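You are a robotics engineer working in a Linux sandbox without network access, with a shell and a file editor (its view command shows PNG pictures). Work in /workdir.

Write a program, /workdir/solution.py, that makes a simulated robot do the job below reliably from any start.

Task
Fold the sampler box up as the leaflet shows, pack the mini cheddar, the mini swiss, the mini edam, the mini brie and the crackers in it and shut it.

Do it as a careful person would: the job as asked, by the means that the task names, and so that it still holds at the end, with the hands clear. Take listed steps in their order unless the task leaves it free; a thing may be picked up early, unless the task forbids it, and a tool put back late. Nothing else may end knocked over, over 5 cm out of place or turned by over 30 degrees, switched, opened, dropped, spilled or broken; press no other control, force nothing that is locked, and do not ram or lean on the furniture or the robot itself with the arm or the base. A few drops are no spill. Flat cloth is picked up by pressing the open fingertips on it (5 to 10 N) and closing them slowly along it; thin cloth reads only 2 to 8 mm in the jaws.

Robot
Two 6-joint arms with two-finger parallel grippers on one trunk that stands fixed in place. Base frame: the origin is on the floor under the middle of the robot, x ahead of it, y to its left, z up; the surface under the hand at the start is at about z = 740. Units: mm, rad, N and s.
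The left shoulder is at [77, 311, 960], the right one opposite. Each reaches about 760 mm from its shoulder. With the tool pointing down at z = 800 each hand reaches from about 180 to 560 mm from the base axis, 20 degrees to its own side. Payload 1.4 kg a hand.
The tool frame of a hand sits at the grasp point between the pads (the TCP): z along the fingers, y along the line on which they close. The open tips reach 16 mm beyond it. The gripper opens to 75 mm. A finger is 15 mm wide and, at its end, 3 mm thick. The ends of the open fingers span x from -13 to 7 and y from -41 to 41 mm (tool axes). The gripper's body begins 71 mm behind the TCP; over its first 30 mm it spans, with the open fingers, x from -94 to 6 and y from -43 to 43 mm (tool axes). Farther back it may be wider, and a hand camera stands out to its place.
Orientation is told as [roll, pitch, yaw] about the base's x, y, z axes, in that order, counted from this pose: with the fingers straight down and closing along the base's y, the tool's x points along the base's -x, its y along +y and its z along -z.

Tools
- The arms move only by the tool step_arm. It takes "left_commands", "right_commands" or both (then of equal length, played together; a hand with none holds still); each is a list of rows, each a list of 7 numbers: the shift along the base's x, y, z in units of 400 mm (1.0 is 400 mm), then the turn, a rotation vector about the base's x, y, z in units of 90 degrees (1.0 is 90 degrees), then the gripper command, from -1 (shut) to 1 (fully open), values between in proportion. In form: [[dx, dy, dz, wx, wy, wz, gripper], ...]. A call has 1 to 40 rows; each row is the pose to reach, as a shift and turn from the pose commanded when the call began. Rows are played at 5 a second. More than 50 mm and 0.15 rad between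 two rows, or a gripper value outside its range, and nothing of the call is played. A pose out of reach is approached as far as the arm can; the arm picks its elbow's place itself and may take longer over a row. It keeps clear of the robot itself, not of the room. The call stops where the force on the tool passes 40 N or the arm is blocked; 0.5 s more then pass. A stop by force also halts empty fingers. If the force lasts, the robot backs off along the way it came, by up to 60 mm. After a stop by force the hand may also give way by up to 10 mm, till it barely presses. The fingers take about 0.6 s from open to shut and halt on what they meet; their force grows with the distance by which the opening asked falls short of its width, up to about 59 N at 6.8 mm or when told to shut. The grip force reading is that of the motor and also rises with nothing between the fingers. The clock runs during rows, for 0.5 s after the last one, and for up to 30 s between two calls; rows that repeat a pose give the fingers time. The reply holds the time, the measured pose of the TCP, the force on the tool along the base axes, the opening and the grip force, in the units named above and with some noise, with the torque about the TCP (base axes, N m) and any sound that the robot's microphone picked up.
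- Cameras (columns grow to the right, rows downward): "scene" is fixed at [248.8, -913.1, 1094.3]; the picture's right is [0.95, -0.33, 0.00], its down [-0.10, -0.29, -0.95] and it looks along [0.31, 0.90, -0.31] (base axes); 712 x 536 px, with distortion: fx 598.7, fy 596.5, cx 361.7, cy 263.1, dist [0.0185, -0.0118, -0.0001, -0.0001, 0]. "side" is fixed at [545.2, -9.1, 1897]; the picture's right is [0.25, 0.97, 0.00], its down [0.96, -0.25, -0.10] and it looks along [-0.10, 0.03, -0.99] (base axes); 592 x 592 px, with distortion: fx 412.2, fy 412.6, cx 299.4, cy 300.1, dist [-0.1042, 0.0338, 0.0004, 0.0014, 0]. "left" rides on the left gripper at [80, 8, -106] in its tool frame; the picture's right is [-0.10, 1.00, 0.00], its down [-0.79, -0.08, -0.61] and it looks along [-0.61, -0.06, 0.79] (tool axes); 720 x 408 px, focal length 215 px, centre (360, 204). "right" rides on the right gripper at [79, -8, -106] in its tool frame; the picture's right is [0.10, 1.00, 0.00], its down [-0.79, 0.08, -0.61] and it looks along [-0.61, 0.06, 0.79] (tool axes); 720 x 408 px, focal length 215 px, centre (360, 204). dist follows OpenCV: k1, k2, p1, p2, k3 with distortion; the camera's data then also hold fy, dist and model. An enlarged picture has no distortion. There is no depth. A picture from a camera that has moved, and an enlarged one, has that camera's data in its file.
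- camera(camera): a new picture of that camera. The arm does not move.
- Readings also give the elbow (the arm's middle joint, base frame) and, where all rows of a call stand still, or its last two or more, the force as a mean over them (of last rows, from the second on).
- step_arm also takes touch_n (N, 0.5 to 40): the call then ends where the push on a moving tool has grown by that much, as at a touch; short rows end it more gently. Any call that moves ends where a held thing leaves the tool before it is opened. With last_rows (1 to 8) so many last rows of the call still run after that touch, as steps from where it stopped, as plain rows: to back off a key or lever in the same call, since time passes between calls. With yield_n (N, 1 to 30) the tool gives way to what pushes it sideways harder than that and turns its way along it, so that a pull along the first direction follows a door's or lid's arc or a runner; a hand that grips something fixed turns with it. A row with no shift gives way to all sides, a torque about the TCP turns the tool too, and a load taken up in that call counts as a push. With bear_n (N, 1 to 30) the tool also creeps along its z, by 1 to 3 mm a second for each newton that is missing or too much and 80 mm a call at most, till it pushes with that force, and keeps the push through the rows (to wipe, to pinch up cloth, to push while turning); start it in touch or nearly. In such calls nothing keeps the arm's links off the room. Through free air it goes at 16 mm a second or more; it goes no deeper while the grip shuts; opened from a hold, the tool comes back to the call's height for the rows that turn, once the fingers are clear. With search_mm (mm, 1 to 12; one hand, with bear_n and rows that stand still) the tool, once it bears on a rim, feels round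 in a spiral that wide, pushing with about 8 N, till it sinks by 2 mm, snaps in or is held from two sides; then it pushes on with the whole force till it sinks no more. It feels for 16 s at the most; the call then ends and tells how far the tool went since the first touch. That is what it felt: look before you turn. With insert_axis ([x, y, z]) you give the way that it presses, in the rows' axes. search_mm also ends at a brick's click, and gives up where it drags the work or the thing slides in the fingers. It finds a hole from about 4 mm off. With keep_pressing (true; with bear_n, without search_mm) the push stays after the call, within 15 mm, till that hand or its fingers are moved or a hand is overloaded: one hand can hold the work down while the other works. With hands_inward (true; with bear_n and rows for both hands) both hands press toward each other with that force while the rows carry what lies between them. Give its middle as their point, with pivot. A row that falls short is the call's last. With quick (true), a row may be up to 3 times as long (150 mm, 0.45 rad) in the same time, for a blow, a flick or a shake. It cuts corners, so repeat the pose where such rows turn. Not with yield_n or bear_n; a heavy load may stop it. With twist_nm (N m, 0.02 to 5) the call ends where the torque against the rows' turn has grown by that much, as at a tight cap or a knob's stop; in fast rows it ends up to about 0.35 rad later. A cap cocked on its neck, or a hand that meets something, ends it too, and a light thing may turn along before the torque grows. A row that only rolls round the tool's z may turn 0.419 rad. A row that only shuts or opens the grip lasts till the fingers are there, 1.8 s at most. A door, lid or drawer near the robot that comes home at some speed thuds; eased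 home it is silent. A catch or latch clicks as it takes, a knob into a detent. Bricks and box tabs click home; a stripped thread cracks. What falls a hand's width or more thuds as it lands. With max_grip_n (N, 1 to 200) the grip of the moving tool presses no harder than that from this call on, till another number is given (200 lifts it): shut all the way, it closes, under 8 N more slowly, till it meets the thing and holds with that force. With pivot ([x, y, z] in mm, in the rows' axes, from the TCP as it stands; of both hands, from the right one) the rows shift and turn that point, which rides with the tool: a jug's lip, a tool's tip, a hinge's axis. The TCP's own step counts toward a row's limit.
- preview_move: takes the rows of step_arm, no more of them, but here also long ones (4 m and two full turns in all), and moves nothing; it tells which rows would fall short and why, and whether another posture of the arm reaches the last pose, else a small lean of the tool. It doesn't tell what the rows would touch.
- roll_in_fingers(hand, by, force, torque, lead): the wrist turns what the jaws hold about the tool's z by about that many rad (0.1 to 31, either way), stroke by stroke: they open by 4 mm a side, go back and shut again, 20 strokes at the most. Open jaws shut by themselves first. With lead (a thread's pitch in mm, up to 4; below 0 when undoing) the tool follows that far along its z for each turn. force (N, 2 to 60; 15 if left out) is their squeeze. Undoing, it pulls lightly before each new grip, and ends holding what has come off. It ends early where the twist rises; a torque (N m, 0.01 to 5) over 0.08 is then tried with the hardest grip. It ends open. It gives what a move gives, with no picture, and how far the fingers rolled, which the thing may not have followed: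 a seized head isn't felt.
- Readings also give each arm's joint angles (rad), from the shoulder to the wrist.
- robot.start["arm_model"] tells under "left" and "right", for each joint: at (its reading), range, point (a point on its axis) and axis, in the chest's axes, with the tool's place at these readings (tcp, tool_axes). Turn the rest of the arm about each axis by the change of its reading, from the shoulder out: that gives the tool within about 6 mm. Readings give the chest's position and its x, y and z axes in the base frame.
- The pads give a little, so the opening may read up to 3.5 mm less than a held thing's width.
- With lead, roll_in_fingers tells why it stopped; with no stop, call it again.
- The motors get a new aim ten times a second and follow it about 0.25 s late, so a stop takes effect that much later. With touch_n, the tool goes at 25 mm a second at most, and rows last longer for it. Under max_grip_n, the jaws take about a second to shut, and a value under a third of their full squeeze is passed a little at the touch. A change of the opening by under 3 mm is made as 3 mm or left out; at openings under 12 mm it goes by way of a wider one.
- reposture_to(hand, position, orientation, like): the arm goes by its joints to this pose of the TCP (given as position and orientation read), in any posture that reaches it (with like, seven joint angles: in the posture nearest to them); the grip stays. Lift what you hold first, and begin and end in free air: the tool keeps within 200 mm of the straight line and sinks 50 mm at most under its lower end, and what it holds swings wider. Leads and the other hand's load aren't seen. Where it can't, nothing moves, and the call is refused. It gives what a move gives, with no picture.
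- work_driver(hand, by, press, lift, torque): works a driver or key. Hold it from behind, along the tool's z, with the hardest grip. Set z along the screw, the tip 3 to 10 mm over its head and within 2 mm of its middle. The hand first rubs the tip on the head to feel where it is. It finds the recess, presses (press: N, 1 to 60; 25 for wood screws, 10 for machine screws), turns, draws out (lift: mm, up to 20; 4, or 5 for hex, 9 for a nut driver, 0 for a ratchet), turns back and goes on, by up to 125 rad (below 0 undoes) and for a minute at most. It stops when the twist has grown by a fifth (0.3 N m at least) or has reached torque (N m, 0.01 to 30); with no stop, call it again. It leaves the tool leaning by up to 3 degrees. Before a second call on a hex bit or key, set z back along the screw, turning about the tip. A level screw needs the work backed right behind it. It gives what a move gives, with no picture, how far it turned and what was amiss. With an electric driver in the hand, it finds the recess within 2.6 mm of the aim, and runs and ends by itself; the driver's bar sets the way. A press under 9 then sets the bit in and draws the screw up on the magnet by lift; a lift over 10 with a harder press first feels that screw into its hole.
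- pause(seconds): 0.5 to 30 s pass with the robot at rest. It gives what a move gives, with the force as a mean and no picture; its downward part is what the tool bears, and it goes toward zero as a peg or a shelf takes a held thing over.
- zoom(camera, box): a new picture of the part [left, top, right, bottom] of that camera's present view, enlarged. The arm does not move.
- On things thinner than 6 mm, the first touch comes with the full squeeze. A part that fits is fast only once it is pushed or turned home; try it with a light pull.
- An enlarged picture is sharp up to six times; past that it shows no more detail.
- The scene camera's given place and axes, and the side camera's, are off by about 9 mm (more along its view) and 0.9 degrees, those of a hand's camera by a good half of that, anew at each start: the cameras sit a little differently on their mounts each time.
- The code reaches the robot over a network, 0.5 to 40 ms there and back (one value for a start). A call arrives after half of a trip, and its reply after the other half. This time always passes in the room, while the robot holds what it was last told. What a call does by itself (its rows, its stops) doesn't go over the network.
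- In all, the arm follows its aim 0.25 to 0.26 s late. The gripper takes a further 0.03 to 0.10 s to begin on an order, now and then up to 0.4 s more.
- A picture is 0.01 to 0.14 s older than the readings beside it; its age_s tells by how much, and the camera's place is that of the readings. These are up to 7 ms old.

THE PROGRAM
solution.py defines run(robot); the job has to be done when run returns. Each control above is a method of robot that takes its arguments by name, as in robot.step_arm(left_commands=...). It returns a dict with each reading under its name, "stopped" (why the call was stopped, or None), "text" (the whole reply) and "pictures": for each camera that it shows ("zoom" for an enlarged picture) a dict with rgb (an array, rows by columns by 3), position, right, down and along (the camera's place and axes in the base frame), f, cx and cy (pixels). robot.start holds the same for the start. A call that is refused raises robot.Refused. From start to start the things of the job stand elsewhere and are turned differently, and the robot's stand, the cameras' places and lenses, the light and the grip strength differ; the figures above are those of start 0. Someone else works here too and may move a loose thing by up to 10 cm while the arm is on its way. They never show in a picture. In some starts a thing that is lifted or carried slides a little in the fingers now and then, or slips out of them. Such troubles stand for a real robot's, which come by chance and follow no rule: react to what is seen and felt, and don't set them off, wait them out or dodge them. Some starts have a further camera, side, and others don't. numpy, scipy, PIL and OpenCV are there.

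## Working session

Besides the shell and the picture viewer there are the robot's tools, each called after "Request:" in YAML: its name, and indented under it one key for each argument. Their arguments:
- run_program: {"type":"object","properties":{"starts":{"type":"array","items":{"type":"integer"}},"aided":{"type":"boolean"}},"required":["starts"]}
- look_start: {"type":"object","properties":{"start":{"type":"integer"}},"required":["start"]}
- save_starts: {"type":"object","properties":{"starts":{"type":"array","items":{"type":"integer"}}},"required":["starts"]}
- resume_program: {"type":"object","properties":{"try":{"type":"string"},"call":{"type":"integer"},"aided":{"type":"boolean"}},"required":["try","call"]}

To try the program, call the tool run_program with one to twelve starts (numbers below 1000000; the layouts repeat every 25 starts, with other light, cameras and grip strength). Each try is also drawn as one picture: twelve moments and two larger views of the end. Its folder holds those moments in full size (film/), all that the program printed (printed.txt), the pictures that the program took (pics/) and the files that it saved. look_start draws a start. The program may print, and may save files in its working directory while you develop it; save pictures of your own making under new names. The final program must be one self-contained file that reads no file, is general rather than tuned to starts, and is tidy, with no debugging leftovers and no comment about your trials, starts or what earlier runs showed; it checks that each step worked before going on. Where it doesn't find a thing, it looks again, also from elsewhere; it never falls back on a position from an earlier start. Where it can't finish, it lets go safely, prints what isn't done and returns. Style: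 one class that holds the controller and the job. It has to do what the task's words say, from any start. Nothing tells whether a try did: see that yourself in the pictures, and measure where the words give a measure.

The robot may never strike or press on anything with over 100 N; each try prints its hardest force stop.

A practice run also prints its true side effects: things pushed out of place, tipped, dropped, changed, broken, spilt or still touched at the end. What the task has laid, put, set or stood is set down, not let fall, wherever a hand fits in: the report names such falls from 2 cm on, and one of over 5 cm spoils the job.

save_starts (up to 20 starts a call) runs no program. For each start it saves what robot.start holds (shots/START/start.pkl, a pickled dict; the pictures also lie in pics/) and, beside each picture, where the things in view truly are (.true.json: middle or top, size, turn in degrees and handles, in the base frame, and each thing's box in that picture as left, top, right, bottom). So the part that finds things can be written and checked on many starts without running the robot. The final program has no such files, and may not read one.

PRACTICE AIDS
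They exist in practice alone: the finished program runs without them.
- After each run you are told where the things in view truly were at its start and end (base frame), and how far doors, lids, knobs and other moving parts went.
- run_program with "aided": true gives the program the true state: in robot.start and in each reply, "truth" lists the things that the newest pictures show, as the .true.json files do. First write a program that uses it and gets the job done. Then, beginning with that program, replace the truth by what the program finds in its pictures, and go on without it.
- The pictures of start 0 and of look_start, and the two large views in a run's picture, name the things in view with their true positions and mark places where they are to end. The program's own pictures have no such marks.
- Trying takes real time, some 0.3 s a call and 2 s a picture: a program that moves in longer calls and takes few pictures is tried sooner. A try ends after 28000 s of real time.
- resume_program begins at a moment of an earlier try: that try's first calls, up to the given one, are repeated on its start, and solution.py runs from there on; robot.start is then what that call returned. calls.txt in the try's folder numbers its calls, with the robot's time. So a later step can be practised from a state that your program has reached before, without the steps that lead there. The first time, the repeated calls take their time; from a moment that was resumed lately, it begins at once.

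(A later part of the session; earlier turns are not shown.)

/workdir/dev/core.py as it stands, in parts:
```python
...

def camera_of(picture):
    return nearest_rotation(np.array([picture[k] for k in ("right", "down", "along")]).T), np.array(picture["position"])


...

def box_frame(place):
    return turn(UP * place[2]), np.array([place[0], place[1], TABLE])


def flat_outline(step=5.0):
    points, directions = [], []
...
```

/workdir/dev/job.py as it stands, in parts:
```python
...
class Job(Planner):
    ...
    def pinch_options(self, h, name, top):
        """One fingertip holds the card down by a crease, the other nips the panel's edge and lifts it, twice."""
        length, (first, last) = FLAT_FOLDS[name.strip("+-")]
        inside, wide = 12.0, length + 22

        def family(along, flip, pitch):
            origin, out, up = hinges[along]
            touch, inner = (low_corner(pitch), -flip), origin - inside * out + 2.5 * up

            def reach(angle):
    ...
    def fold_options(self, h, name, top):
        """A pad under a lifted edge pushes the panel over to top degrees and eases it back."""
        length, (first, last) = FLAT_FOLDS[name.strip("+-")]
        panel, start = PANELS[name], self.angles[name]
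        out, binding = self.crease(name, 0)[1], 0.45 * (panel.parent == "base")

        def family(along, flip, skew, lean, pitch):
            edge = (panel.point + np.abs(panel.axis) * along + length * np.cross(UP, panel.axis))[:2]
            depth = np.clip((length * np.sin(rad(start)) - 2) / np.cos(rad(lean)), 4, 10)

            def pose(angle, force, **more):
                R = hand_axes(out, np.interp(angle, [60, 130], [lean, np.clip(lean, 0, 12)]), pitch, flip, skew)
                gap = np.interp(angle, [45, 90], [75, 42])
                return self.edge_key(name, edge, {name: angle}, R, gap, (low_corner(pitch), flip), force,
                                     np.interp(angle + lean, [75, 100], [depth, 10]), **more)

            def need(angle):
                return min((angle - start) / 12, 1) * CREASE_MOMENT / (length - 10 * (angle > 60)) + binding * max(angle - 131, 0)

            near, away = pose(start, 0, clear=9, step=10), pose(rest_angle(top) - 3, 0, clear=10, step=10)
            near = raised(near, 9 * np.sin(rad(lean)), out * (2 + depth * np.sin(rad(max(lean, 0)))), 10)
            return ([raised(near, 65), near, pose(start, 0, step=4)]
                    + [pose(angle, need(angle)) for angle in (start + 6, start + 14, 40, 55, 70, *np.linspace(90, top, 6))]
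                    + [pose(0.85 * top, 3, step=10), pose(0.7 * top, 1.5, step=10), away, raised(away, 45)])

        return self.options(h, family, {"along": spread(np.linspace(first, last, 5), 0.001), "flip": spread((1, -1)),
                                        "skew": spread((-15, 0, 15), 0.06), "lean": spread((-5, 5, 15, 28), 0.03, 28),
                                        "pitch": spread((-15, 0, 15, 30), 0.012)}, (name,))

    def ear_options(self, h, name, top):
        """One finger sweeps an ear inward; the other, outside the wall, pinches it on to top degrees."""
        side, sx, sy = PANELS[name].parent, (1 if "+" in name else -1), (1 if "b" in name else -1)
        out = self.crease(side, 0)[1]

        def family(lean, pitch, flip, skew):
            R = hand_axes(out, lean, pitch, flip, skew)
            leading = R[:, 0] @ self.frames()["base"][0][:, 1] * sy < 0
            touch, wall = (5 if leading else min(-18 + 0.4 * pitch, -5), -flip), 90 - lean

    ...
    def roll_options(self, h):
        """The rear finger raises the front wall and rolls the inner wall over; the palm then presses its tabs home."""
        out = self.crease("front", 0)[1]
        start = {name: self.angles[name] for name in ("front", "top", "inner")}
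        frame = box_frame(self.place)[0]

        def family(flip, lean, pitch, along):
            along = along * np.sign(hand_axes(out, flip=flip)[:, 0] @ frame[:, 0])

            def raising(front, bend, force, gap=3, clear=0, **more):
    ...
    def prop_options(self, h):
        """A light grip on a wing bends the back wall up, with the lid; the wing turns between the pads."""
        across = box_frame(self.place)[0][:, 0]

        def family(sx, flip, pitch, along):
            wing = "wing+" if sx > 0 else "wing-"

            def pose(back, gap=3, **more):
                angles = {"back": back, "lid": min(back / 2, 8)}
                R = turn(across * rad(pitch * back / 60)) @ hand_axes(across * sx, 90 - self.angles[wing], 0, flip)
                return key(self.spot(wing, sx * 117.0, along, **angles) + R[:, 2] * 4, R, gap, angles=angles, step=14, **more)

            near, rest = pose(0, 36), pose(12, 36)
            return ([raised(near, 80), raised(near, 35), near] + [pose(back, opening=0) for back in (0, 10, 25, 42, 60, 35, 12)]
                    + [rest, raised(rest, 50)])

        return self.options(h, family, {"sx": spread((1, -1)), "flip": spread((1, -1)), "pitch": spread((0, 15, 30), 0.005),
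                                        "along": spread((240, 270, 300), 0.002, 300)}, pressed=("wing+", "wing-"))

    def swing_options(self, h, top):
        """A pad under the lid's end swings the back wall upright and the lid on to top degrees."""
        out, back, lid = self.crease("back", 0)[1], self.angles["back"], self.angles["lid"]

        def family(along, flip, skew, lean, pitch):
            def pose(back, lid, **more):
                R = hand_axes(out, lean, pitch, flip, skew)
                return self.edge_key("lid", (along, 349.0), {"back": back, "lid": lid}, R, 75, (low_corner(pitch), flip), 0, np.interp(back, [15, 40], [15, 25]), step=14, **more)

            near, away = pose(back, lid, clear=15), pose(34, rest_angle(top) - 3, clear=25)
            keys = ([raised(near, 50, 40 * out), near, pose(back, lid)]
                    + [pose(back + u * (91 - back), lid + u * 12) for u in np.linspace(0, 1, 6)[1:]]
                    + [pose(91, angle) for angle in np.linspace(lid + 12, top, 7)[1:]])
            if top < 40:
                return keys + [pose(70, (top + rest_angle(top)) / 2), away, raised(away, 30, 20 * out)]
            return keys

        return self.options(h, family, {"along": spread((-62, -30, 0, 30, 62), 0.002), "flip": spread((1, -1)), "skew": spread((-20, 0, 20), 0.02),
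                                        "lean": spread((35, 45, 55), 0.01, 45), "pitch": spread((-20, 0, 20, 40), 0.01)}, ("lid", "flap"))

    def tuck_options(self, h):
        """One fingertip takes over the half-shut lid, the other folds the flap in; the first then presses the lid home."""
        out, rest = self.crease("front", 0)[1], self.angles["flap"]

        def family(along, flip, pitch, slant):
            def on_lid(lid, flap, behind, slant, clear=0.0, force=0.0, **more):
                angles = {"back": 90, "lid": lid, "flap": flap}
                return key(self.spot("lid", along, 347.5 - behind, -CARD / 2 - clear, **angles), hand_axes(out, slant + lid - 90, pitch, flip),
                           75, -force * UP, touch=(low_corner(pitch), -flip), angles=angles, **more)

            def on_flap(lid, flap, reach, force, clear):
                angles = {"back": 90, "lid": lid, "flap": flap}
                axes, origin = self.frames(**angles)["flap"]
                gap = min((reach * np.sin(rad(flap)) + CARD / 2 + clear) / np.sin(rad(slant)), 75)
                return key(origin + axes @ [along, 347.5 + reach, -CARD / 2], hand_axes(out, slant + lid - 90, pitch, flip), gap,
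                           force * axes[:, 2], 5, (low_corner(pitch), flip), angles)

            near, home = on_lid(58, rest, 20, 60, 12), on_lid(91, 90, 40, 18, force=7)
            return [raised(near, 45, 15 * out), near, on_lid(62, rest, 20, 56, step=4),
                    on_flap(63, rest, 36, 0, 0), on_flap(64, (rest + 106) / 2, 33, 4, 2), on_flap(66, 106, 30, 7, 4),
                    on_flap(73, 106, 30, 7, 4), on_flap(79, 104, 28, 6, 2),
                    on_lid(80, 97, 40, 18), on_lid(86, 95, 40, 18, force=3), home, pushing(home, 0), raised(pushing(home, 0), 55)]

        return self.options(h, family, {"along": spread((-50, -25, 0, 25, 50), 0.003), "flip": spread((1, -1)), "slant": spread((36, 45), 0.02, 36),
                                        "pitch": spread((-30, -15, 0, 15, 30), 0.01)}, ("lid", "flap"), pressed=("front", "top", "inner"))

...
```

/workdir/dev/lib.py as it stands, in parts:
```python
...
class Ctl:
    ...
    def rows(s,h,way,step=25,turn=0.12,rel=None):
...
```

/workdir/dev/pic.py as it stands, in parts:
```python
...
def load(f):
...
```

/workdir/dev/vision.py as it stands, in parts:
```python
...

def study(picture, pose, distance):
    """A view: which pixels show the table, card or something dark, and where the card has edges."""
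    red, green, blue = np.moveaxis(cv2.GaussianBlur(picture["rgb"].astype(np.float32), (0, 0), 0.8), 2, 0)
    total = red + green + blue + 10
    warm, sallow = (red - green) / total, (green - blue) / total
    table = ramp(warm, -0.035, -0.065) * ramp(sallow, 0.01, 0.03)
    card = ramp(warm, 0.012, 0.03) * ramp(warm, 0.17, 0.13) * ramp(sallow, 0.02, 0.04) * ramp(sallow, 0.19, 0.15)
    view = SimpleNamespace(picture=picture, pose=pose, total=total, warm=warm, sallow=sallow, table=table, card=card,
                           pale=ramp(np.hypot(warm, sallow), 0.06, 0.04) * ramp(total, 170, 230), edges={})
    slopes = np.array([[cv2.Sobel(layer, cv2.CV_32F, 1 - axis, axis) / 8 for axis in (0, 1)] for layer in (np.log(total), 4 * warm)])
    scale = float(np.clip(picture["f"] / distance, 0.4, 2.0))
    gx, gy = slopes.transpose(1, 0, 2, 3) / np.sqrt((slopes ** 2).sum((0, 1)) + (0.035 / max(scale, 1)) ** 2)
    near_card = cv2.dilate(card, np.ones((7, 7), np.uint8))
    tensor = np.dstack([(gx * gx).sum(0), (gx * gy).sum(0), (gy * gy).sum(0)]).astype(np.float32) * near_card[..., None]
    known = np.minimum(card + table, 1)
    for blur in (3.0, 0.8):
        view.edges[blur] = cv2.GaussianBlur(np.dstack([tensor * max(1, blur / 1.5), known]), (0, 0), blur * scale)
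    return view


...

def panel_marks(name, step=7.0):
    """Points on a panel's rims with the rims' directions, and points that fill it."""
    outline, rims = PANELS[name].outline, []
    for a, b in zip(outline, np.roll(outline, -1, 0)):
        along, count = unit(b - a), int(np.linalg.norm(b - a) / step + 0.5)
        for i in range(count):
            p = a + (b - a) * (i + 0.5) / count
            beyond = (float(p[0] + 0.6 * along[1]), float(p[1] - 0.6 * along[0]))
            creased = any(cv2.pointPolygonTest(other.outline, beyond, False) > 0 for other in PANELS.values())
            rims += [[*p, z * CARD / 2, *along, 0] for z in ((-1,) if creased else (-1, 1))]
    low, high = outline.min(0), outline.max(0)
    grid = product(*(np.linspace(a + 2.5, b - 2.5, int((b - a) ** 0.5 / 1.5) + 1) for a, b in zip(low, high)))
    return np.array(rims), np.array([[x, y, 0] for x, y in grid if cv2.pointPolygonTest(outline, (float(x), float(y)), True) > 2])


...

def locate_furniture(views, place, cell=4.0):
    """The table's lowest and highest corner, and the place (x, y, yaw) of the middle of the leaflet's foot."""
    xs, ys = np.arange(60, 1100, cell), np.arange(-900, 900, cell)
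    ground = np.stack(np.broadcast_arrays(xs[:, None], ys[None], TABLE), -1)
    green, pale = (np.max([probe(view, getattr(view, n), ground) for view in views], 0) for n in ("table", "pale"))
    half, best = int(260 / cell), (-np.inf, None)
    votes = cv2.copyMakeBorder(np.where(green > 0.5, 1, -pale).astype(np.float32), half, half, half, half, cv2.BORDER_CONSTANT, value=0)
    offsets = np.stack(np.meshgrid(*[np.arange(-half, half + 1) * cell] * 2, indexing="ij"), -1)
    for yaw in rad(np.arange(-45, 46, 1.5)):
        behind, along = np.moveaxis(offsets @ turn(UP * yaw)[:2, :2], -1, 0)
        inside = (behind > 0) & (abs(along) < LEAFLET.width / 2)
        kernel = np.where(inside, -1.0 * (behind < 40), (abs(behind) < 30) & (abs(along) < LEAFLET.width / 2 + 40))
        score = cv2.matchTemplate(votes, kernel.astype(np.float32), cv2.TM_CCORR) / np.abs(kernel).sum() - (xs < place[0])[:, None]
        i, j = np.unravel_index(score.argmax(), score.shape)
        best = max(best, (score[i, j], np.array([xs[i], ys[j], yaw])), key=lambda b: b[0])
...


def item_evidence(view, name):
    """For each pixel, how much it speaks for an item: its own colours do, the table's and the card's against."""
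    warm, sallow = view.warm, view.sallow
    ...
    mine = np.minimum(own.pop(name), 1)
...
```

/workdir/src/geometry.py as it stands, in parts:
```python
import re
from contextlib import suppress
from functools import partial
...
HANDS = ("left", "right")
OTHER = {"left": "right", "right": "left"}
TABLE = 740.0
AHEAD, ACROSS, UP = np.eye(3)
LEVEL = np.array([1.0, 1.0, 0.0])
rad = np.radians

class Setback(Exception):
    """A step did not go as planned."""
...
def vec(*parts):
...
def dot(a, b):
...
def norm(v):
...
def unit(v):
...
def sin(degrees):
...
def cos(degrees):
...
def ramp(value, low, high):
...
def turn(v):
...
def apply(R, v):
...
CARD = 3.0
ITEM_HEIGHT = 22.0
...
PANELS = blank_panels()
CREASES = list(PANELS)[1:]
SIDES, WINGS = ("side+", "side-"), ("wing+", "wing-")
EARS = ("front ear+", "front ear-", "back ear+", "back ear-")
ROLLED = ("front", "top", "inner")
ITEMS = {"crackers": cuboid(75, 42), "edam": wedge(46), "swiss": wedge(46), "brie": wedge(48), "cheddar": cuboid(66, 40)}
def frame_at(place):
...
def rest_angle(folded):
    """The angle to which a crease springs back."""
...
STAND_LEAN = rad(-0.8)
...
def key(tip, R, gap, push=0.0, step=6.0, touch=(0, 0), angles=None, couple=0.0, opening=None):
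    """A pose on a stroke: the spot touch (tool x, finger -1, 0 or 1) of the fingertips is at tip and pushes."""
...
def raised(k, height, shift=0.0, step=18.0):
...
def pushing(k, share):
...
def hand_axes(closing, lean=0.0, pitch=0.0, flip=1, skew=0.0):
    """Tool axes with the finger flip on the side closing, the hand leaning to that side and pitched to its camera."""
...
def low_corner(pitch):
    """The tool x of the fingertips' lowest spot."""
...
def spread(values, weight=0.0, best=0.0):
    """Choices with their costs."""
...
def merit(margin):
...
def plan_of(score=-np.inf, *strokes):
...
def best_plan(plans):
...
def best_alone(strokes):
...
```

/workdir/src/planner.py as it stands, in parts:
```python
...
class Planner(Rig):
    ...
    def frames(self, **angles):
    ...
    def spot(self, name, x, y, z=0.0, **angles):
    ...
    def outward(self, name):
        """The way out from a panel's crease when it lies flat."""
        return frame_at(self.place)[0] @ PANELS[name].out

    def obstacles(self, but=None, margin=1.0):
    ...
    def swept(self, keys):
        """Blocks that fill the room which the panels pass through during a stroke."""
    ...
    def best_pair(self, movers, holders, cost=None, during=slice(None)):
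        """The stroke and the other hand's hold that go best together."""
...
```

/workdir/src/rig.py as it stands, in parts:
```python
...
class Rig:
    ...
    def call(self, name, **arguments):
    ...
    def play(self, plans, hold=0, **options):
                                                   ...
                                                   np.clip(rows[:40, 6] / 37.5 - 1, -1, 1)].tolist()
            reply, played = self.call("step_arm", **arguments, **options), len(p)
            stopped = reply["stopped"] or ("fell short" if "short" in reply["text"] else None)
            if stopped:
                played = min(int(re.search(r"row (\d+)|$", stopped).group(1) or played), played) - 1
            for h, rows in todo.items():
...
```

```bash
cd /workdir/src
python - <<'E'
s=open('rig.py').read()
old=s[s.index('            reply, played = self.call("step_arm"'):s.index('            if stopped:\n                played')]
s=s.replace(old,'''            if "short" in self.call("preview_move", **arguments)["text"]:
                raise Setback("the arm has no room for its move")
            stopped, played = self.call("step_arm", **arguments, **options)["stopped"], len(p)
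''')
open('rig.py','w').write(s)
E
cat > strokes.py <<'E'
from planner import *

# Panels that begin flat on the table: their length, and the stretch of their crease where the fingers fit.
FLAT_FOLDS = {"side": (53.3, (-80, 80)), "wing": (45.0, (220, 312)), "flap": (44.5, (-65, 65)), "inner": (51.3, (-22, 22))}
CREASE_MOMENT = 265.0
LIFT_TOP = 48.0
PALM, PALM_PITCH = vec(-94, 0, -78), -22.0
FLIPS, PITCHES = spread((1, -1)), (-15, 0, 15, 30)


class Strokes(Planner):
    # ---- strokes on the box

    def crease(self, name, along=0.0):
        """A point on a crease, the way out along the unfolded panel and the way that the panel folds."""
        panel = PANELS[name]
        R, t = self.frames()[panel.parent]
        return t + apply(R, panel.point + np.abs(panel.axis) * along), R @ panel.out, R[:, 2]

    def edge_key(self, name, edge, angles, R, gap, touch, force, depth, clear=0.0, step=6.0, slope=0.0):
        """The finger, reaching depth past a point on a panel's edge, pushes on its outer face."""
        axes, origin = self.frames(**angles)[name]
        normal, radial = axes[..., 2], axes @ PANELS[name].out
        across, corner = np.cross(radial, normal), origin + apply(axes, edge - UP * CARD / 2)
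        down = apply(turn(across * rad(-slope)), unit(R[..., 2] - across * dot(R[..., 2], across)))
        by_tip = dot(down, normal) > 0
        down, facing = np.where(by_tip, -radial, down), np.where(by_tip, normal, np.cross(down, across))
        slant = np.maximum(np.arccos(np.clip(dot(facing, normal), -1, 1)) - rad(25), 0)
        return key(corner + depth * down - clear * facing, R, gap, force * (normal - np.tan(slant) * radial), step, touch, angles)

    def pin_options(self, h, panel, spots, blocks, force=24.0):
        """The open fingers hold a panel down on the table."""
        def family(spot, heading, pitch):
            R, point = hand_axes(AHEAD, pitch=pitch, skew=heading), self.spot(panel, spot[:, :1], spot[:, 1:], 2.5)
            on = key(point, R, 65, touch=(low_corner(pitch), 0))
            return [raised(on, 65), raised(on, 6), raised(on, -1, step=4), key(point, R, 65, -force * UP, touch=(low_corner(pitch), 0))]

        spots = {spot: cost for spot, cost in spots.items() if self.spot(panel, *spot)[0] > self.table[0][0] + 40}
        choices = {"spot": spots, "heading": spread(range(0, 360, 24)), "pitch": spread(PITCHES, 0.008)}
        return self.options(h, family, choices, ("base", "lid", "back", "front", "top"), blocks=self.obstacles() + blocks, keep=200)

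    def pinned(self, strokes, panel, spots, cost=None):
        """The best stroke of either hand, with the other hand holding a panel down."""
        plans = []
        for h in HANDS:
            options = strokes(h)
            plans.append(self.best_pair(options, options and self.pin_options(OTHER[h], panel, spots, self.swept(options[0].keys)), cost))
        return best_plan(plans)

    def lift_options(self, h, name):
        """One fingertip holds the card down by a crease, the other nips the panel's edge and lifts it, twice."""
        length, stretch = FLAT_FOLDS[name.strip("+-")]
        (_, out, up), inside, wide = self.crease(name), 12.0, length + 22

        def reach(angle):
            outward, upward = inside + length * cos(angle) + 0.5 * sin(angle), length * sin(angle) - 0.5 * cos(angle) - 2.5
            return outward * out + upward * up, np.degrees(np.arctan2(upward, outward))

        def family(along, flip, pitch):
            inner = self.crease(name, along)[0] - inside * out + 2.5 * up

            def pose(angle, lift, force, outer_force, gap=None, since=0, **more):
                span, slope = reach(angle)
                R = hand_axes(out, reach(since)[1] - reach(0)[1] - slope, pitch, flip)
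                return key(inner + lift * up, R, gap or norm(span), -(force + outer_force) * up, touch=(low_corner(pitch), -flip),
                           angles={name: angle}, couple=np.cross(span, -outer_force * up), **more)

            def nip(since, angles):
                return ([pose(0, 0, 22, 5, wide), pose(0, 0, 22, 5, opening=0)]
                        + [pose(a, 0, 28, -ramp(a, since, since + 15) * CREASE_MOMENT / length, since=since, opening=0) for a in angles]
                        + [pose(angles[-1] / 2, 0, 15, 0, since=since, opening=0), pose(angles[-1] / 2, 0, 4, 0, wide, since)])

            return ([pose(0, 65, 0, 0, wide), pose(0, 6, 0, 0, wide, step=10), pose(0, -2, 0, 0, wide, step=3)]
                    + nip(0, (1.5, 3, 5, 7, 9, 12, 15, 18, 22)) + nip(6, np.r_[8, 10, 13, 17, np.linspace(22, LIFT_TOP, 5)])
                    + [pose(LIFT_TOP / 2, 65, 0, 0, wide, 6, step=18)])

        def borne(along):
            hinge, edge = self.crease(name, along)[0][0], self.table[0][0]
            return hinge - inside * out[0] > edge + 8 and not hinge + (length + 14) * out[0] < edge < hinge + length * out[0] + 6

        choices = {"along": spread(filter(borne, np.linspace(*stretch, 5)), 0.001), "flip": FLIPS, "pitch": spread(PITCHES, 0.03)}
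        return self.options(h, family, choices, (name, PANELS[name].parent, "front"))

    def plan_lift(self, name):
        return best_alone(stroke for h in HANDS for stroke in self.lift_options(h, name))

    def fold_options(self, h, name, top):
        """A pad under a lifted edge pushes the panel over to top degrees and eases it back."""
        length, stretch = FLAT_FOLDS[name.strip("+-")]
        panel, start, out = PANELS[name], self.angles[name], self.outward(name)

        def need(angle):
            ears_on_floor = 0.45 * max(angle - 131, 0) * (name in SIDES)
            return ramp(angle, start, start + 12) * CREASE_MOMENT / (length - 10 * (angle > 60)) + ears_on_floor

        def family(along, flip, skew, lean, pitch):
            edge = panel.point + np.abs(panel.axis) * along + length * panel.out
            depth = np.clip((length * sin(start) - 2) / cos(lean), 4, 10)

            def pose(angle, force, **more):
                R = hand_axes(out, lean + (np.clip(lean, 0, 12) - lean) * ramp(angle, 60, 130), pitch, flip, skew)
                return self.edge_key(name, edge, {name: angle}, R, 75 - 33 * ramp(angle, 45, 90), (low_corner(pitch), flip), force,
                                     depth + (10 - depth) * ramp(angle + lean, 75, 100), **more)

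            near = raised(pose(start, 0, clear=9), 9 * sin(lean), out * (2 + depth * sin(np.maximum(lean, 0))), 10)
            away = pose(rest_angle(top) - 3, 0, clear=10, step=10)
            angles = np.maximum.accumulate([start + 6, start + 14, 40, 55, 70, *np.linspace(90, top, 6)])
            return ([raised(near, 65), near, pose(start, 0, step=4)] + [pose(angle, need(angle)) for angle in angles]
                    + [pose(0.85 * top, 3, step=10), pose(0.7 * top, 1.5, step=10), away, raised(away, 45)])

        choices = {"along": spread(np.linspace(*stretch, 5), 0.001), "flip": FLIPS, "skew": spread((-15, 0, 15), 0.06),
                   "lean": spread((-5, 5, 15, 28), 0.03, 28), "pitch": spread(PITCHES, 0.012)}
        return self.options(h, family, choices, (name,))

    def plan_fold(self, name, top):
        panel = PANELS[name]
        middle, along = ACROSS * 251 * (panel.parent == "lid"), np.abs(panel.axis)
        spots = {tuple((middle + a * panel.out + b * along)[:2]): 0.002 * (10 - a) for a in (-55, -20, 10) for b in (-70, -35, 0, 35, 70)}
        return self.pinned(lambda h: self.fold_options(h, name, top), panel.parent, spots,
                           lambda stroke, pin: 0.5 * ((stroke.pick["along"] - along[:2] @ pin.pick["spot"]) / 90) ** 2)

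    def ear_options(self, h, name, top):
        """One finger sweeps an ear inward; the other, outside the wall, pinches it on to top degrees."""
        side = PANELS[name].parent
        sx, sy, out = PANELS[side].out[0], PANELS[name].out[1], self.outward(side)
        rest, first = self.angles[side], self.angles[name]

        def family(lean, pitch, flip, skew):
            R = hand_axes(out, lean, pitch, flip, skew)
            corner = np.where(dot(R[..., 0], self.outward(name)) < 0, 5, np.minimum(0.4 * pitch - 18, -5))

            def pose(angle, wall, clear, force=0.0, step=6.0):
                angles = {name: angle, side: wall}
                point = self.spot(name, sx * (120 + 9 * ramp(angle, 10, 80)), sy * (148 - 16 * ramp(angle, 25, 95)), -CARD / 2 - clear, **angles)
                return key(point, R, 20 + 38 * ramp(angle, 0, 90), force * self.frames(**angles)[name][0][:, 2], step, (corner, -flip), angles)

            def pinch(angle, gap, **more):
                angles = {name: angle, side: 90 - lean}
                point = self.spot(side, sx * 129, sy * (98.2 - 34 * abs(cos(angle))), -CARD / 2, **angles)
                return key(point, R, gap, touch=(corner, flip), angles=angles, **more)

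            near, away = pose(first, rest, 24, step=9), raised(pinch(120, 75), 0, 20 * out)
            sweep = np.maximum((first / 2 + 5, 15, 30, 45, 60, 80, 100, 120), first)
            return ([raised(near, 50), near, pose(first, rest, 9)]
                    + [pose(angle, min(rest + 3, 88), np.interp(angle, [0, 90, 120], [9, 4, 0]), 1.2, 7) for angle in sweep]
                    + [pinch(125, 36), pinch(top, 2 * CARD + 34 * sin(top), opening=0), pinch(120, 40), away, raised(away, 50)])

        choices = {"lean": spread((-10, 0, 10, 20), 0.02, 15), "pitch": spread(PITCHES, 0.015), "flip": FLIPS, "skew": spread((-15, 0, 15), 0.04)}
        return self.options(h, family, choices, (name, side))

    def plan_ear(self, name, top):
        spots = {(x, PANELS[name].out[1] * y): 0.4 * ((y - 120) / 90) ** 2 for x in (-50, 0, 50) for y in (-20, 20, 60, 115)}
        return self.pinned(lambda h: self.ear_options(h, name, top), "base", spots)

    def roll_options(self, h):
        """The rear finger raises the front wall and rolls the inner wall over; the palm then presses its tabs home."""
        out, axes, start = self.outward("front"), frame_at(self.place)[0], self.angles
        depth = np.clip(self.spot("inner", 0, -212.6, -CARD / 2)[2] - TABLE - 5, 3, 10)

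        def family(flip, lean, pitch, offset):
            along = offset * np.sign(dot(hand_axes(out, flip=flip)[..., 0], axes[:, 0]))

            def raising(front, bend, force, gap=3, clear=0, step=10):
                angles = {"front": max(front, start["front"]), "top": start["top"] + bend, "inner": start["inner"] + bend}
                return self.edge_key("inner", vec(along, -214, 0), angles, hand_axes(out, lean, pitch, flip), gap, (low_corner(pitch), -flip),
                                     force, depth + (21 - depth) * ramp(front, 5, 40), clear + 3, step, slope=-17)

            def rolling(over):
                reach = np.interp(over, [30, 90, 130, 165], [30, 32, 34, 36])
                y = -101 + reach * sin(over) - 3 * cos(over) + 4.5 * ramp(over, 90, 180)
                z = 60.5 + reach * cos(over) + 3 * sin(over)
                span = y + 103.1 + np.interp(over, [30, 60, 95], [45, 12, 0])
                tilt = np.minimum(np.degrees(np.arctan2(max(z - 40, 0), span)), lean)
                push = axes @ [0, np.interp(over, [30, 70, 110, 150], [0.6, 0, 0, 0.3]), -np.interp(over, [30, 70, 110, 170], [0.6, 1, 1, 0.6])]
                return key(self.spot("base", along, y, z - CARD / 2), hand_axes(out, tilt, pitch + (PALM_PITCH - pitch) * ramp(over, 60, 140), flip),
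                           np.minimum(span / cos(tilt), 72), 8 * push, touch=(0, -flip), angles={"front": 90, "top": 15, "inner": over - 15})

            def astride(gap, height=19.0, force=0.0, **more):
                R = hand_axes(out, 0, PALM_PITCH, flip)
                return key(self.spot("base", along, -98.3, height), R, gap, -force * UP, couple=np.cross(R @ PALM, -force * UP),
                           angles=dict.fromkeys(ROLLED, 90), **more)

            near = raising(0, 0, 0, clear=9)
            return ([raised(near, 65), near, raising(0, 0, 0, step=4)]
                    + [raising(front, min(front / 2, 7), 3 * ramp(front, 0, 10), step=8) for front in (5, 12, 25)]
                    + [raising(front, 7, 3, gap) for front, gap in ((40, 20), (60, 40), (78, 55))]
                    + [rolling(over) for over in (30, 45, 60, 75, 90, 105, 120, 135, 150, 162)]
                    + [astride(9, force=force, opening=0) for force in (3, 35, 0)] + [astride(36, 24), astride(36, 90, step=15)])

        choices = {"flip": FLIPS, "lean": spread((28, 35), 0.03, 35), "offset": spread((40, 55), 0.01, 40), "pitch": spread((-20, -8, 8), 0.02, -8)}
        return self.options(h, family, choices, pressed=(*ROLLED, *EARS[:2]))

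    def plan_roll(self):
        axes, origin = frame_at(self.place)
        spots = {(x, y): 0.004 * y for x in (-55, -25, 0, 25, 55) for y in (20, 40, 60)}
        return self.pinned(self.roll_options, "base", spots,
                           lambda stroke, pin: 0.5 * ((axes[:, 0] @ (stroke.keys[2].tip - origin) - pin.pick["spot"][0]) / 60) ** 2)

    def prop_options(self, h, wing):
        """A light grip on a wing bends the back wall up, with the lid; the wing turns between the pads."""
        out, hinge = self.outward(wing), frame_at(self.place)[0][:, 0]

        def family(flip, pitch, along):
            def pose(back, gap=3, **more):
                angles = {"back": back, "lid": min(back / 2, 8)}
                R = turn(hinge * rad(pitch * back / 60)) @ hand_axes(out, 90 - self.angles[wing], 0, flip)
                return key(self.spot(wing, PANELS[wing].out[0] * 117, along, **angles) + R[..., 2] * 4, R, gap, angles=angles, step=14, **more)

            first = max(self.angles["back"], 0)
            near, rest = pose(first, 36), pose(12, 36)
            return ([raised(near, 80), raised(near, 35), near] + [pose(max(back, first), opening=0) for back in (0, 10, 25, 42, 60, 35, 12)]
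                    + [rest, raised(rest, 50)])

        return self.options(h, family, {"flip": FLIPS, "pitch": spread((0, 15, 30), 0.005), "along": spread((240, 270, 300), 0.002, 300)}, pressed=WINGS)

    def plan_prop(self):
        spots = {(x, y): -0.002 * y for x in (-50, 0, 50) for y in (-55, -30, 0)}
        return self.pinned(lambda h: [stroke for wing in WINGS for stroke in self.prop_options(h, wing)], "base", spots)

    def swing_options(self, h, top, release):
        """A pad under the lid's end swings the back wall upright and the lid on to top degrees."""
        out, back, lid = self.outward("back"), self.angles["back"], self.angles["lid"]

        def family(along, flip, skew, lean, pitch):
            R = hand_axes(out, lean, pitch, flip, skew)

            def pose(back, lid, clear=0.0):
                return self.edge_key("lid", vec(along, 349, 0), {"back": back, "lid": lid}, R, 75, (low_corner(pitch), flip), 0,
                                     15 + 10 * ramp(back, 15, 40), clear, 14)

            near, away = pose(back, lid, 15), pose(34, rest_angle(top) - 3, 25)
            return ([raised(near, 50, 40 * out), near] + [pose(back + u * (91 - back), lid + u * 12) for u in np.linspace(0, 1, 6)]
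                    + [pose(91, angle) for angle in np.linspace(lid + 12, top, 7)[1:]]
                    + release * [pose(70, (top + rest_angle(top)) / 2), away, raised(away, 30, 20 * out)])

        choices = {"along": spread((-62, -30, 0, 30, 62), 0.002), "flip": FLIPS, "skew": spread((-20, 0, 20), 0.02),
                   "lean": spread((35, 45, 55), 0.01, 45), "pitch": spread((-20, 0, 20, 40), 0.01)}
        return self.options(h, family, choices, ("lid", "flap"))

    def plan_swing(self):
        spots = {(x, y): -0.002 * y for x in (-50, 0, 50) for y in (-70, -50)}
        return self.pinned(lambda h: self.swing_options(h, 13, True), "base", spots)

    def tuck_options(self, h):
        """One fingertip takes over the half-shut lid, the other folds the flap in; the first then presses the lid home."""
        out, rest = self.outward("front"), self.angles["flap"]

        def family(along, flip, pitch, slant):
            def on_lid(lid, flap, behind, slant, clear=0.0, force=0.0, step=6.0):
                angles = {"back": 90, "lid": lid, "flap": flap}
                return key(self.spot("lid", along, 347.5 - behind, -CARD / 2 - clear, **angles), hand_axes(out, slant + lid - 90, pitch, flip),
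                           75, -force * UP, step, (low_corner(pitch), -flip), angles)

            def on_flap(lid, flap, reach, force, clear):
                angles = {"back": 90, "lid": lid, "flap": flap}
                gap = np.minimum((reach * sin(flap) + CARD / 2 + clear) / sin(slant), 75)
                return key(self.spot("flap", along, 347.5 + reach, -CARD / 2, **angles), hand_axes(out, slant + lid - 90, pitch, flip), gap,
                           force * self.frames(**angles)["flap"][0][:, 2], 5, (low_corner(pitch), flip), angles)

            near, home = on_lid(58, rest, 20, 60, 12), on_lid(91, 90, 40, 18, force=7)
            return [raised(near, 45, 15 * out), near, on_lid(62, rest, 20, 56, step=4),
                    on_flap(63, rest, 36, 0, 0), on_flap(64, (rest + 110) / 2, 33, 3, 2), on_flap(66, 110, 30, 4.5, 4),
                    on_flap(73, 110, 30, 4.5, 4), on_flap(79, 106, 28, 4, 2),
                    on_lid(80, 97, 40, 18), on_lid(86, 95, 40, 18, force=3), home, pushing(home, 0), raised(pushing(home, 0), 55)]

        choices = {"along": spread((-50, -25, 0, 25, 50), 0.003), "flip": FLIPS, "slant": spread((36, 45), 0.02, 36),
                   "pitch": spread((-30, *PITCHES), 0.01)}
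        return self.options(h, family, choices, ("lid", "flap"), ROLLED)

    def brace_options(self, h, wall, along):
        """The shut fingers stand against the upright front or back wall."""
        out, angles = self.outward(wall), {"back": 90, "lid": 60}
        point = self.spot(wall, along, PANELS[wall].out[1] * 141, -CARD / 2 - 3, **angles)

        def family(tilt, spin, skew):
            R = hand_axes(out, tilt, skew=skew) @ turn(UP * rad(spin))
            near = key(point + 14 * out, R, 0, step=12, angles=angles)
            return [raised(near, 55, 35 * out), near] + [key(point, R, 0, -force * out, 4, angles=angles) for force in (0, 7)]

        choices = {"tilt": spread((28, 38, 48, 58), 0.01, 38), "spin": spread(range(0, 360, 45)), "skew": spread((-25, 0, 25), 0.01)}
        return self.options(h, family, choices, (wall, "lid"), (*SIDES, *EARS, "top", "inner"))

    def plan_shut(self):
        rear = "right" if self.outward("back")[1] < 0 else "left"
        takeover = self.best_pair(self.tuck_options(OTHER[rear]), self.swing_options(rear, 58, False), during=slice(3))
        if not takeover.strokes:
            return takeover
        tuck, swing = takeover.strokes
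        pairs = [self.best_pair([stroke], self.brace_options(OTHER[stroke.hand], wall, stroke.pick["along"]))
                 for stroke, wall in ((swing, "front"), (tuck, "back"))]
        return plan_of(min(pair.score for pair in [takeover, *pairs]), *pairs[0].strokes, *pairs[1].strokes)

    def shift_options(self, h, wall, places):
        """The fingers take an upright wall and slide the box through places."""
        panel, thickness = PANELS[wall], 9 if wall == "front" else CARD

        def family(along, flip, pitch):
            def astride(place, gap, **more):
                there = self.supposing(place=place)
                R, t = there.frames()[wall]
                point = t + apply(R, panel.point + np.abs(panel.axis) * along + 33 * panel.out + UP * (thickness - CARD) / 2)
                return key(point, hand_axes(there.outward(wall), 90 - self.angles[wall], pitch, flip), gap, **more)

            first, last = astride(places[0], 40, step=12), astride(places[-1], 40)
            return ([raised(first, 60), raised(first, 30), first] + [astride(place, thickness, opening=0, step=10) for place in places]
                    + [last, raised(last, 60)])

        choices = {"along": spread((-40, 0, 40), 0.005, 0 if wall == "front" else 40), "flip": FLIPS, "pitch": spread(PITCHES, 0.01)}
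        return self.options(h, family, choices, pressed=PANELS)

    def drag_options(self, h, spots, places, force=7.0):
        """The fingertips press on the flat blank and slide it through places."""
        change = places[-1] - places[0]

        def family(spot, heading, pitch):
            def on(place, force):
                (axes, origin), lever = frame_at(place), apply(frame_at(place)[0], vec(spot[:, :1], spot[:, 1:], 4))
                way = unit(change * LEVEL + change[2] * np.cross(UP, lever))
                return key(origin + lever, hand_axes(axes[:, 0], pitch=pitch, skew=heading), 40, force * (0.6 * way - UP), 9, (low_corner(pitch), 0))

            first, last = on(places[0], 0), on(places[-1], 0)
            return [raised(first, 65), raised(first, 6), raised(first, -1), *(on(place, force) for place in places), last, raised(last, 65)]

        spots = {spot: cost for spot, cost in spots.items()
                 if all(self.supposing(place=place).spot("base", *spot)[0] > self.table[0][0] + 30 for place in places)}
        return self.options(h, family, {"spot": spots, "heading": spread(range(0, 360, 30)), "pitch": spread(PITCHES, 0.008)}, pressed=PANELS)

    def plan_slide(self, places):
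        """One hand on a wall if one stands, or else both hands on the flat card."""
        walls = ["front"] if self.angles["front"] > 80 else [side for side in SIDES if self.angles[side] > 65]
        if walls:
            return best_alone(stroke for h in HANDS for wall in walls for stroke in self.shift_options(h, wall, places))
        rear = "right" if self.outward("back")[1] < 0 else "left"
        return self.best_pair(*(self.drag_options(h, {(x, y): 0.002 * abs(x) + 0.003 * abs(y - ys[0]) for x in (-65, 0, 65) for y in ys}, places)
                                for h, ys in ((OTHER[rear], (-128, -70)), (rear, (310, 250, 190, 125)))))

    def supposing(self, **fields):
        """A copy of the present knowledge with something changed, to plan with."""
        other = copy(self)
        vars(other).update(fields)
        return other

    # ---- strokes on the goods

    def grasp_options(self, h, name, places, floor=0.0, spare=24.0, margin=1.0):
        """The hand comes down on an item at one of the places ({place: cost}), with its jaws wider than it by spare."""
        item = ITEMS[name]

        def family(place, flip, pitch):
            axes, origin = frame_at(place)
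            R, corner = hand_axes(axes[..., 1], 0, pitch, flip), low_corner(pitch)
            point = origin + axes[..., 0] * item.grip + UP * (floor + 5) + R[..., 0] * (corner + 2) + R[..., 2] * LEVEL * 7 / cos(pitch)
            down = key(point, R, item.width + spare, step=10, touch=(corner, 0))
            return [raised(down, 85), raised(down, 28, step=14), down]

        choices = {"place": places, "flip": FLIPS, "pitch": spread((-30, -15, 0, 15, 28, 38, 47), 0.015)}
        return self.options(h, family, choices, ("base",), blocks=self.obstacles(name, margin), keep=200)

    def plan_move(self, name, places, **how):
        """The best grasp and set-down, by either hand, that bring an item to one of the places."""
        plans = []
        for h in HANDS:
            picks = {(o.pick["flip"], o.pick["pitch"]): o for o in self.grasp_options(h, name, {tuple(self.items[name]): 0})}
            for put in self.grasp_options(h, name, places, **how) if picks else ():
                pick = picks.get((put.pick["flip"], put.pick["pitch"]))
                if pick:
                    plans.append(plan_of(merit(min(pick.margin, put.margin)) - put.cost, pick, put))
        return best_plan(plans)

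    def fetch_options(self, h, name, goals):
        """The fingertips on an item's top slide it to one of the goals ({(x, y): cost})."""
        axes, origin = frame_at(self.items[name])
        top = origin + axes[:, 0] * ITEMS[name].grip + UP * ITEM_HEIGHT
        inward = unit((self.arms[h].points[0] - top) * LEVEL)

        def family(goal, tilt, spin):
            R, way = hand_axes(inward, tilt) @ turn(UP * rad(spin)), vec(goal[:, :1], goal[:, 1:], TABLE) - origin
            near, last = key(top + 10 * UP, R, 0, step=12), key(top + way, R, 0)
            slide = [key(top + way * u, R, 0, 2 * (u > 0) * unit(way) - 4 * UP, 9) for u in np.linspace(0, 1, 4)]
            return [raised(near, 45, 15 * inward), near, key(top, R, 0, step=4), *slide, last, raised(last, 50)]

        choices = {"goal": goals, "tilt": spread((0, 12, 25, 35, 45, 55, 62, 69), 0.02, 12), "spin": spread(range(0, 360, 45))}
        return self.options(h, family, choices, blocks=self.obstacles(name))
E
sed -i 's/^from contextlib import suppress/from contextlib import suppress\nfrom copy import copy/' geometry.py
python - <<'E'
import re
core=open('/workdir/dev/core.py').read()
part=core[core.index('def camera_of'):core.index('class Setback')]
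part=part.replace('''def box_frame(place):
    return turn(UP * place[2]), np.array([place[0], place[1], TABLE])


''','').replace('box_frame(','frame_at(')
v=open('/workdir/dev/vision.py').read()
st=v[v.index('def study'):v.index('def panel_marks')]
fu=v[v.index('def locate_furniture'):v.index('def item_evidence')]
open('vision.py','w').write('from geometry import *\n\n# ------------------------------------------------------------------ pictures\n\n\n'+part+st+fu.rstrip()+'\n')
E
cat > /workdir/dev/f2.py <<'E'
import sys,pickle,time
sys.path.insert(0,'/workdir/src')
from strokes import *
class R: pass
def offline(s=22,cls=Strokes):
    r=R(); r.start=pickle.load(open(f'/workdir/shots/{s}/start.pkl','rb')); c=cls(r); c.table=np.array([[100.,-700],[1000,700]])
    for h in HANDS:
        lean=turn(ACROSS*STAND_LEAN); f=c.arms[h].points[0]; c.arms[h].stand=(lean,f-lean@f)
    return c
Z=dict.fromkeys(CREASES,0.)
S={'side+':82,'side-':82}; E={**S,**{e:86 for e in EARS}}; T={**E,'side+':89,'side-':89,'front':90,'top':80,'inner':100}; W={**T,'wing+':96,'wing-':96}
EE={**S,**{e:-35 for e in EARS}}
STEPS=[*[(f'lift {n}',{},lambda c,n=n:c.plan_lift(n)) for n in SIDES],*[(f'fold {n}',{n:22},lambda c,n=n:c.plan_fold(n,152)) for n in SIDES],
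*[(e,EE,lambda c,e=e:c.plan_ear(e,175)) for e in EARS],
('lift inner',E,lambda c:c.plan_lift('inner')),('roll',{**E,'inner':15,'top':8},lambda c:c.plan_roll()),
*[(f'lift {n}',T,lambda c,n=n:c.plan_lift(n)) for n in WINGS],*[(f'fold {n}',{**T,n:22},lambda c,n=n:c.plan_fold(n,172)) for n in WINGS],
('lift flap',W,lambda c:c.plan_lift('flap')),('fold flap',{**W,'flap':22},lambda c:c.plan_fold('flap',106)),
('prop',{**W,'flap':60},lambda c:c.plan_prop()),('swing',{**W,'flap':60,'back':14,'lid':-2},lambda c:c.plan_swing()),('shut',{**W,'flap':60,'back':31,'lid':-1},lambda c:c.plan_shut())]
if __name__=='__main__':
  c=offline(); ys=(-90,-50,-10,30,70,110,160,210)
  for name,ang,f in STEPS[int(sys.argv[1])::int(sys.argv[2])]:
    t=time.time(); rows=[]
    for x in (360,385,410,435,460):
        row=[]
        for y in ys:
            p=f(c.supposing(place=np.array([x,y,np.pi]),angles={**Z,**ang})); row.append(f'{p.score:.1f}{p.strokes[0].hand[0]}' if p.score>0 else '-')
        rows.append(f'{x} '+' '.join(row))
    print(name,'%.2f s'%((time.time()-t)/40)); print('\n'.join(rows),flush=True)
E
cd ../dev; export OMP_NUM_THREADS=1 OPENBLAS_NUM_THREADS=1; (timeout 500 python f2.py 0 2 > /tmp/a.txt 2>&1 & timeout 500 python f2.py 1 2 > /tmp/b.txt 2>&1; wait); echo "ys -90 -50 -10 30 70 110 160 210"; paste /tmp/a.txt /tmp/b.txt | expand -t 48
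```

```text
ys -90 -50 -10 30 70 110 160 210
lift side+ 0.07 s                               lift side- 0.05 s
360 0.3r 0.8l 0.9l 0.9l 0.9l 0.8l - -           360 4.7r 4.7r 4.5r 4.7l 4.7l 4.8l 4.8l 4.8l
385 3.6r 3.5r 3.5r 3.4l 3.5l 3.5l 3.5l 3.3l     385 4.7r 4.4r 4.2l 4.3l 4.6l 4.7l 4.8l 4.8l
410 4.1r 4.2r 4.1r 4.1l 4.1l 4.1l 4.1l 4.0l     410 4.3r 4.2r 3.8r 4.1l 4.2l 4.5l 4.7l 4.8l
435 4.4r 4.4r 4.1r 4.3l 4.5l 4.5l 4.5l 4.5l     435 4.2r 3.8r 3.6r 3.6l 4.1l 4.2l 4.3l 4.3l
460 4.2r 4.1r 4.1r 4.1l 4.2l 4.3l 4.6l 4.6l     460 - - - - - - - -
fold side+ 0.65 s                               fold side- 0.27 s
360 0.5r 0.4r - - 0.4l 0.5l 0.7l 0.6l           360 2.9r 2.7r 2.7l 2.8l 3.0l 3.1l 3.1l 3.1l
385 2.3r 2.3r 2.2r 2.3l 2.3l 2.3l 2.7l 2.7l     385 2.6r 2.4r 2.4r 2.4r 2.6l 2.6l 2.8l 2.7l
410 2.7r 2.7r 2.6r 2.7l 2.7l 2.9l 3.0l 2.8l     410 2.7r 2.6r 2.4r 2.3l 2.6l 2.7l 2.8l 3.0l
435 3.2l 3.2l 3.0l 3.0l 3.1l 3.3l 3.0l 3.0l     435 2.6r 1.6r 1.4r 1.4l 1.6l 2.7l 2.8l 2.7l
460 3.0r 3.1l 3.1l 3.1l 3.1l 3.1r 3.2l 2.9r     460 - - - - - - 1.7l 1.8l
front ear+ 0.15 s                               front ear- 0.09 s
360 - - - - - - - -                             360 1.1l 1.4l 2.1l 2.1l 2.0l 2.0l 1.9l 1.6l
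385 - - - - - - - -                             385 1.0l 1.0l 1.1l 1.4l 1.3l 1.3l 1.1l 0.3l
410 0.5l 0.5l 0.7l 0.8l 1.6l 1.4l 1.3l 0.8l     410 - 0.9l 1.0l 1.4l 1.3l 1.3l 0.8l 0.3l
435 1.9l 1.9l 2.2l 2.2l 2.1l 2.0l 1.6l 1.0l     435 - 0.0l 0.0l 0.0l 0.0l 0.3l - -
460 2.9l 2.8l 2.8l 2.9l 3.1l 3.1l 2.8l -        460 - - 0.0l 0.0l 0.0l - - -
back ear+ 0.17 s                                back ear- 0.10 s
360 - - - - - - - -                             360 2.1r 2.1r 2.1r 2.2r 1.1r 1.1r 1.1r 0.9l
385 0.3r - - - - - - -                          385 1.3r 1.3r 1.3r 1.0r 1.0r 1.0r 0.3l 0.5l
410 1.6r 1.6r 0.7r 0.5r 0.5r 0.4l 0.7l 0.7r     410 1.3r 1.3r 1.0r 1.0r 0.5r - - -
435 2.0r 2.0r 1.9r 1.9r 1.9r 1.9r 1.7r 2.0r     435 0.0r 0.0r 0.0r 0.0r 0.0r - - -
460 3.1r 3.0r 2.9r 2.8r 2.8r 2.7r 2.8r 2.8r     460 - 0.0r 0.0r 0.0r - - - -
lift inner 0.05 s                               roll 0.08 s
360 0.9r 2.2r - - - - - 0.5l                    360 3.4l 3.8l 3.9l 4.1l 4.2l 4.2l 4.2l 4.0l
385 2.6r 3.3r 1.8l 1.8l 1.8l 1.8l 1.8l 1.8l     385 0.8l 3.4l 3.6l 3.8l 3.9l 4.0l 4.1l 3.9l
410 3.4r 3.3r 1.8l 1.8l 1.8l 1.8l 1.8l 1.8l     410 - 0.3l 2.8l 3.5l 3.6l 3.8l 3.8l 3.6l
435 3.4r 3.1l 3.0l 2.8l 2.9l 3.1l 3.2l 3.3l     435 - - - 1.3l 2.8l 3.5l 3.5l 3.3l
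460 3.4l 3.4l 3.4l 3.4l 3.4l 3.4l 3.4l 3.4l     460 - - - - - 0.6l 1.2l 1.0l
lift wing+ 0.06 s                               lift wing- 0.05 s
360 1.5r - - 0.3r 0.4r 0.7r 1.3l 1.8r           360 4.5r 4.5r 4.5r 4.5r 4.5r 4.5r 4.5r 4.4r
385 3.4r 3.3r 3.4r 3.4r 3.5r 3.5r 3.5r 3.4r     385 4.5r 4.5r 4.5r 4.5r 4.5r 4.5r 4.4r 4.0r
410 3.9r 3.8r 3.9r 4.0r 4.0r 4.1r 4.1r 4.1r     410 4.5r 4.5r 4.5r 4.5r 4.5r 4.5r 4.2r 3.9r
435 4.3r 4.3r 4.4r 4.4r 4.4r 4.4r 4.3r 4.1r     435 4.3r 4.3r 4.3r 4.3r 4.2r 4.2r 4.0r 3.7r
460 4.5r 4.5r 4.5r 4.5r 4.4r 4.4r 4.0r 3.9r     460 - - - - - - - -
fold wing+ 0.42 s                               fold wing- 0.19 s
360 - - 1.6r 1.7r 1.7r 1.6r 1.7r 1.2r           360 - 2.5r 2.3r 2.7r 2.7r 2.7r 2.3r 2.0r
385 - - 2.1r 2.2r 2.1r 2.1r 2.1r 2.2r           385 - 2.6r 2.6r 2.6r 2.6r 2.3r 2.1r 2.1r
410 - - - 2.1r 2.1r 2.1r 2.0r 2.1r              410 - 0.3r 2.6r 2.8r 2.8r 2.8r 2.7r 2.7r
435 - - - 2.2r 2.6r 2.5r 2.4r 2.4r              435 - - 2.6r 2.6r 2.6r 2.6r 2.1r 2.1r
460 - - - - 2.2r 2.3r 2.4r 2.4r                 460 - - 1.1r 1.2r 1.2r 1.2r 1.2r -
lift flap 0.05 s                                fold flap 0.18 s
360 4.5r 4.5r 4.6r 4.6r 4.6r 4.5r 4.4r 4.4r     360 - 3.6r 4.1r 4.2r 4.2r 4.2r 4.3r 4.3r
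385 4.7r 4.7r 4.7r 4.7r 4.7r 4.7r 4.7r 4.7r     385 - 2.5r 4.0r 4.1r 4.2r 4.2r 4.2r 4.2r
410 4.7r 4.7r 4.7r 4.7r 4.7r 4.7r 4.7r 4.7r     410 - - 4.0r 4.1r 4.1r 4.1r 4.1r 4.1r
435 4.7r 4.7r 4.7r 4.7r 4.7r 4.7r 4.7r 4.7r     435 - - 3.7r 4.0r 4.0r 4.1r 4.1r 4.0r
460 4.7r 4.7r 4.7r 4.7r 4.7r 4.7r 4.7r 4.7r     460 - - 2.5r 4.0r 4.0r 4.1r 4.0r 4.0r
prop 0.07 s                                     swing 0.12 s
360 4.6r 4.6r 4.6r 4.6r 4.6r 4.6r 4.3r 2.3r     360 4.0r 4.0r 4.0r 4.2r 4.2r 4.2r 4.1r 4.1r
385 4.6r 4.6r 4.6r 4.6r 4.6r 4.5r 4.2r -        385 4.0r 4.0r 4.0r 4.2r 4.2r 4.2r 4.1r 4.1r
410 4.6r 4.7r 4.6r 4.6r 4.6r 4.4r 3.8r -        410 4.0r 4.0r 4.0r 4.1r 4.2r 4.2r 4.2r 4.1r
435 4.6r 4.6r 4.7r 4.6r 4.5r 4.2r 1.2r -        435 4.0r 4.0r 4.0r 4.1r 4.2r 4.2r 4.1r 4.1r
460 4.5r 4.5r 4.6r 4.5r 4.2r 3.7r - -           460 4.0r 4.0r 4.0r 4.0r 4.1r 4.1r 4.1r 4.0r
shut 0.12 s                                     
360 2.7r 2.5r 2.4r 2.4r 3.3r 3.3r 3.3r 3.3r     
385 2.8r 3.5r 2.7r 2.7r 3.3r 3.3r 3.3r 3.5r     
410 2.0r 3.3r 3.5r 3.5r 3.5r 3.5r 3.5r 3.1r     
435 1.8r 2.9r 3.3r 3.5r 3.5r 3.5r 3.2r 1.9r     
460 0.0r 2.0r 3.2r 3.2r 3.2r 3.2r 2.0r 0.1r     
```

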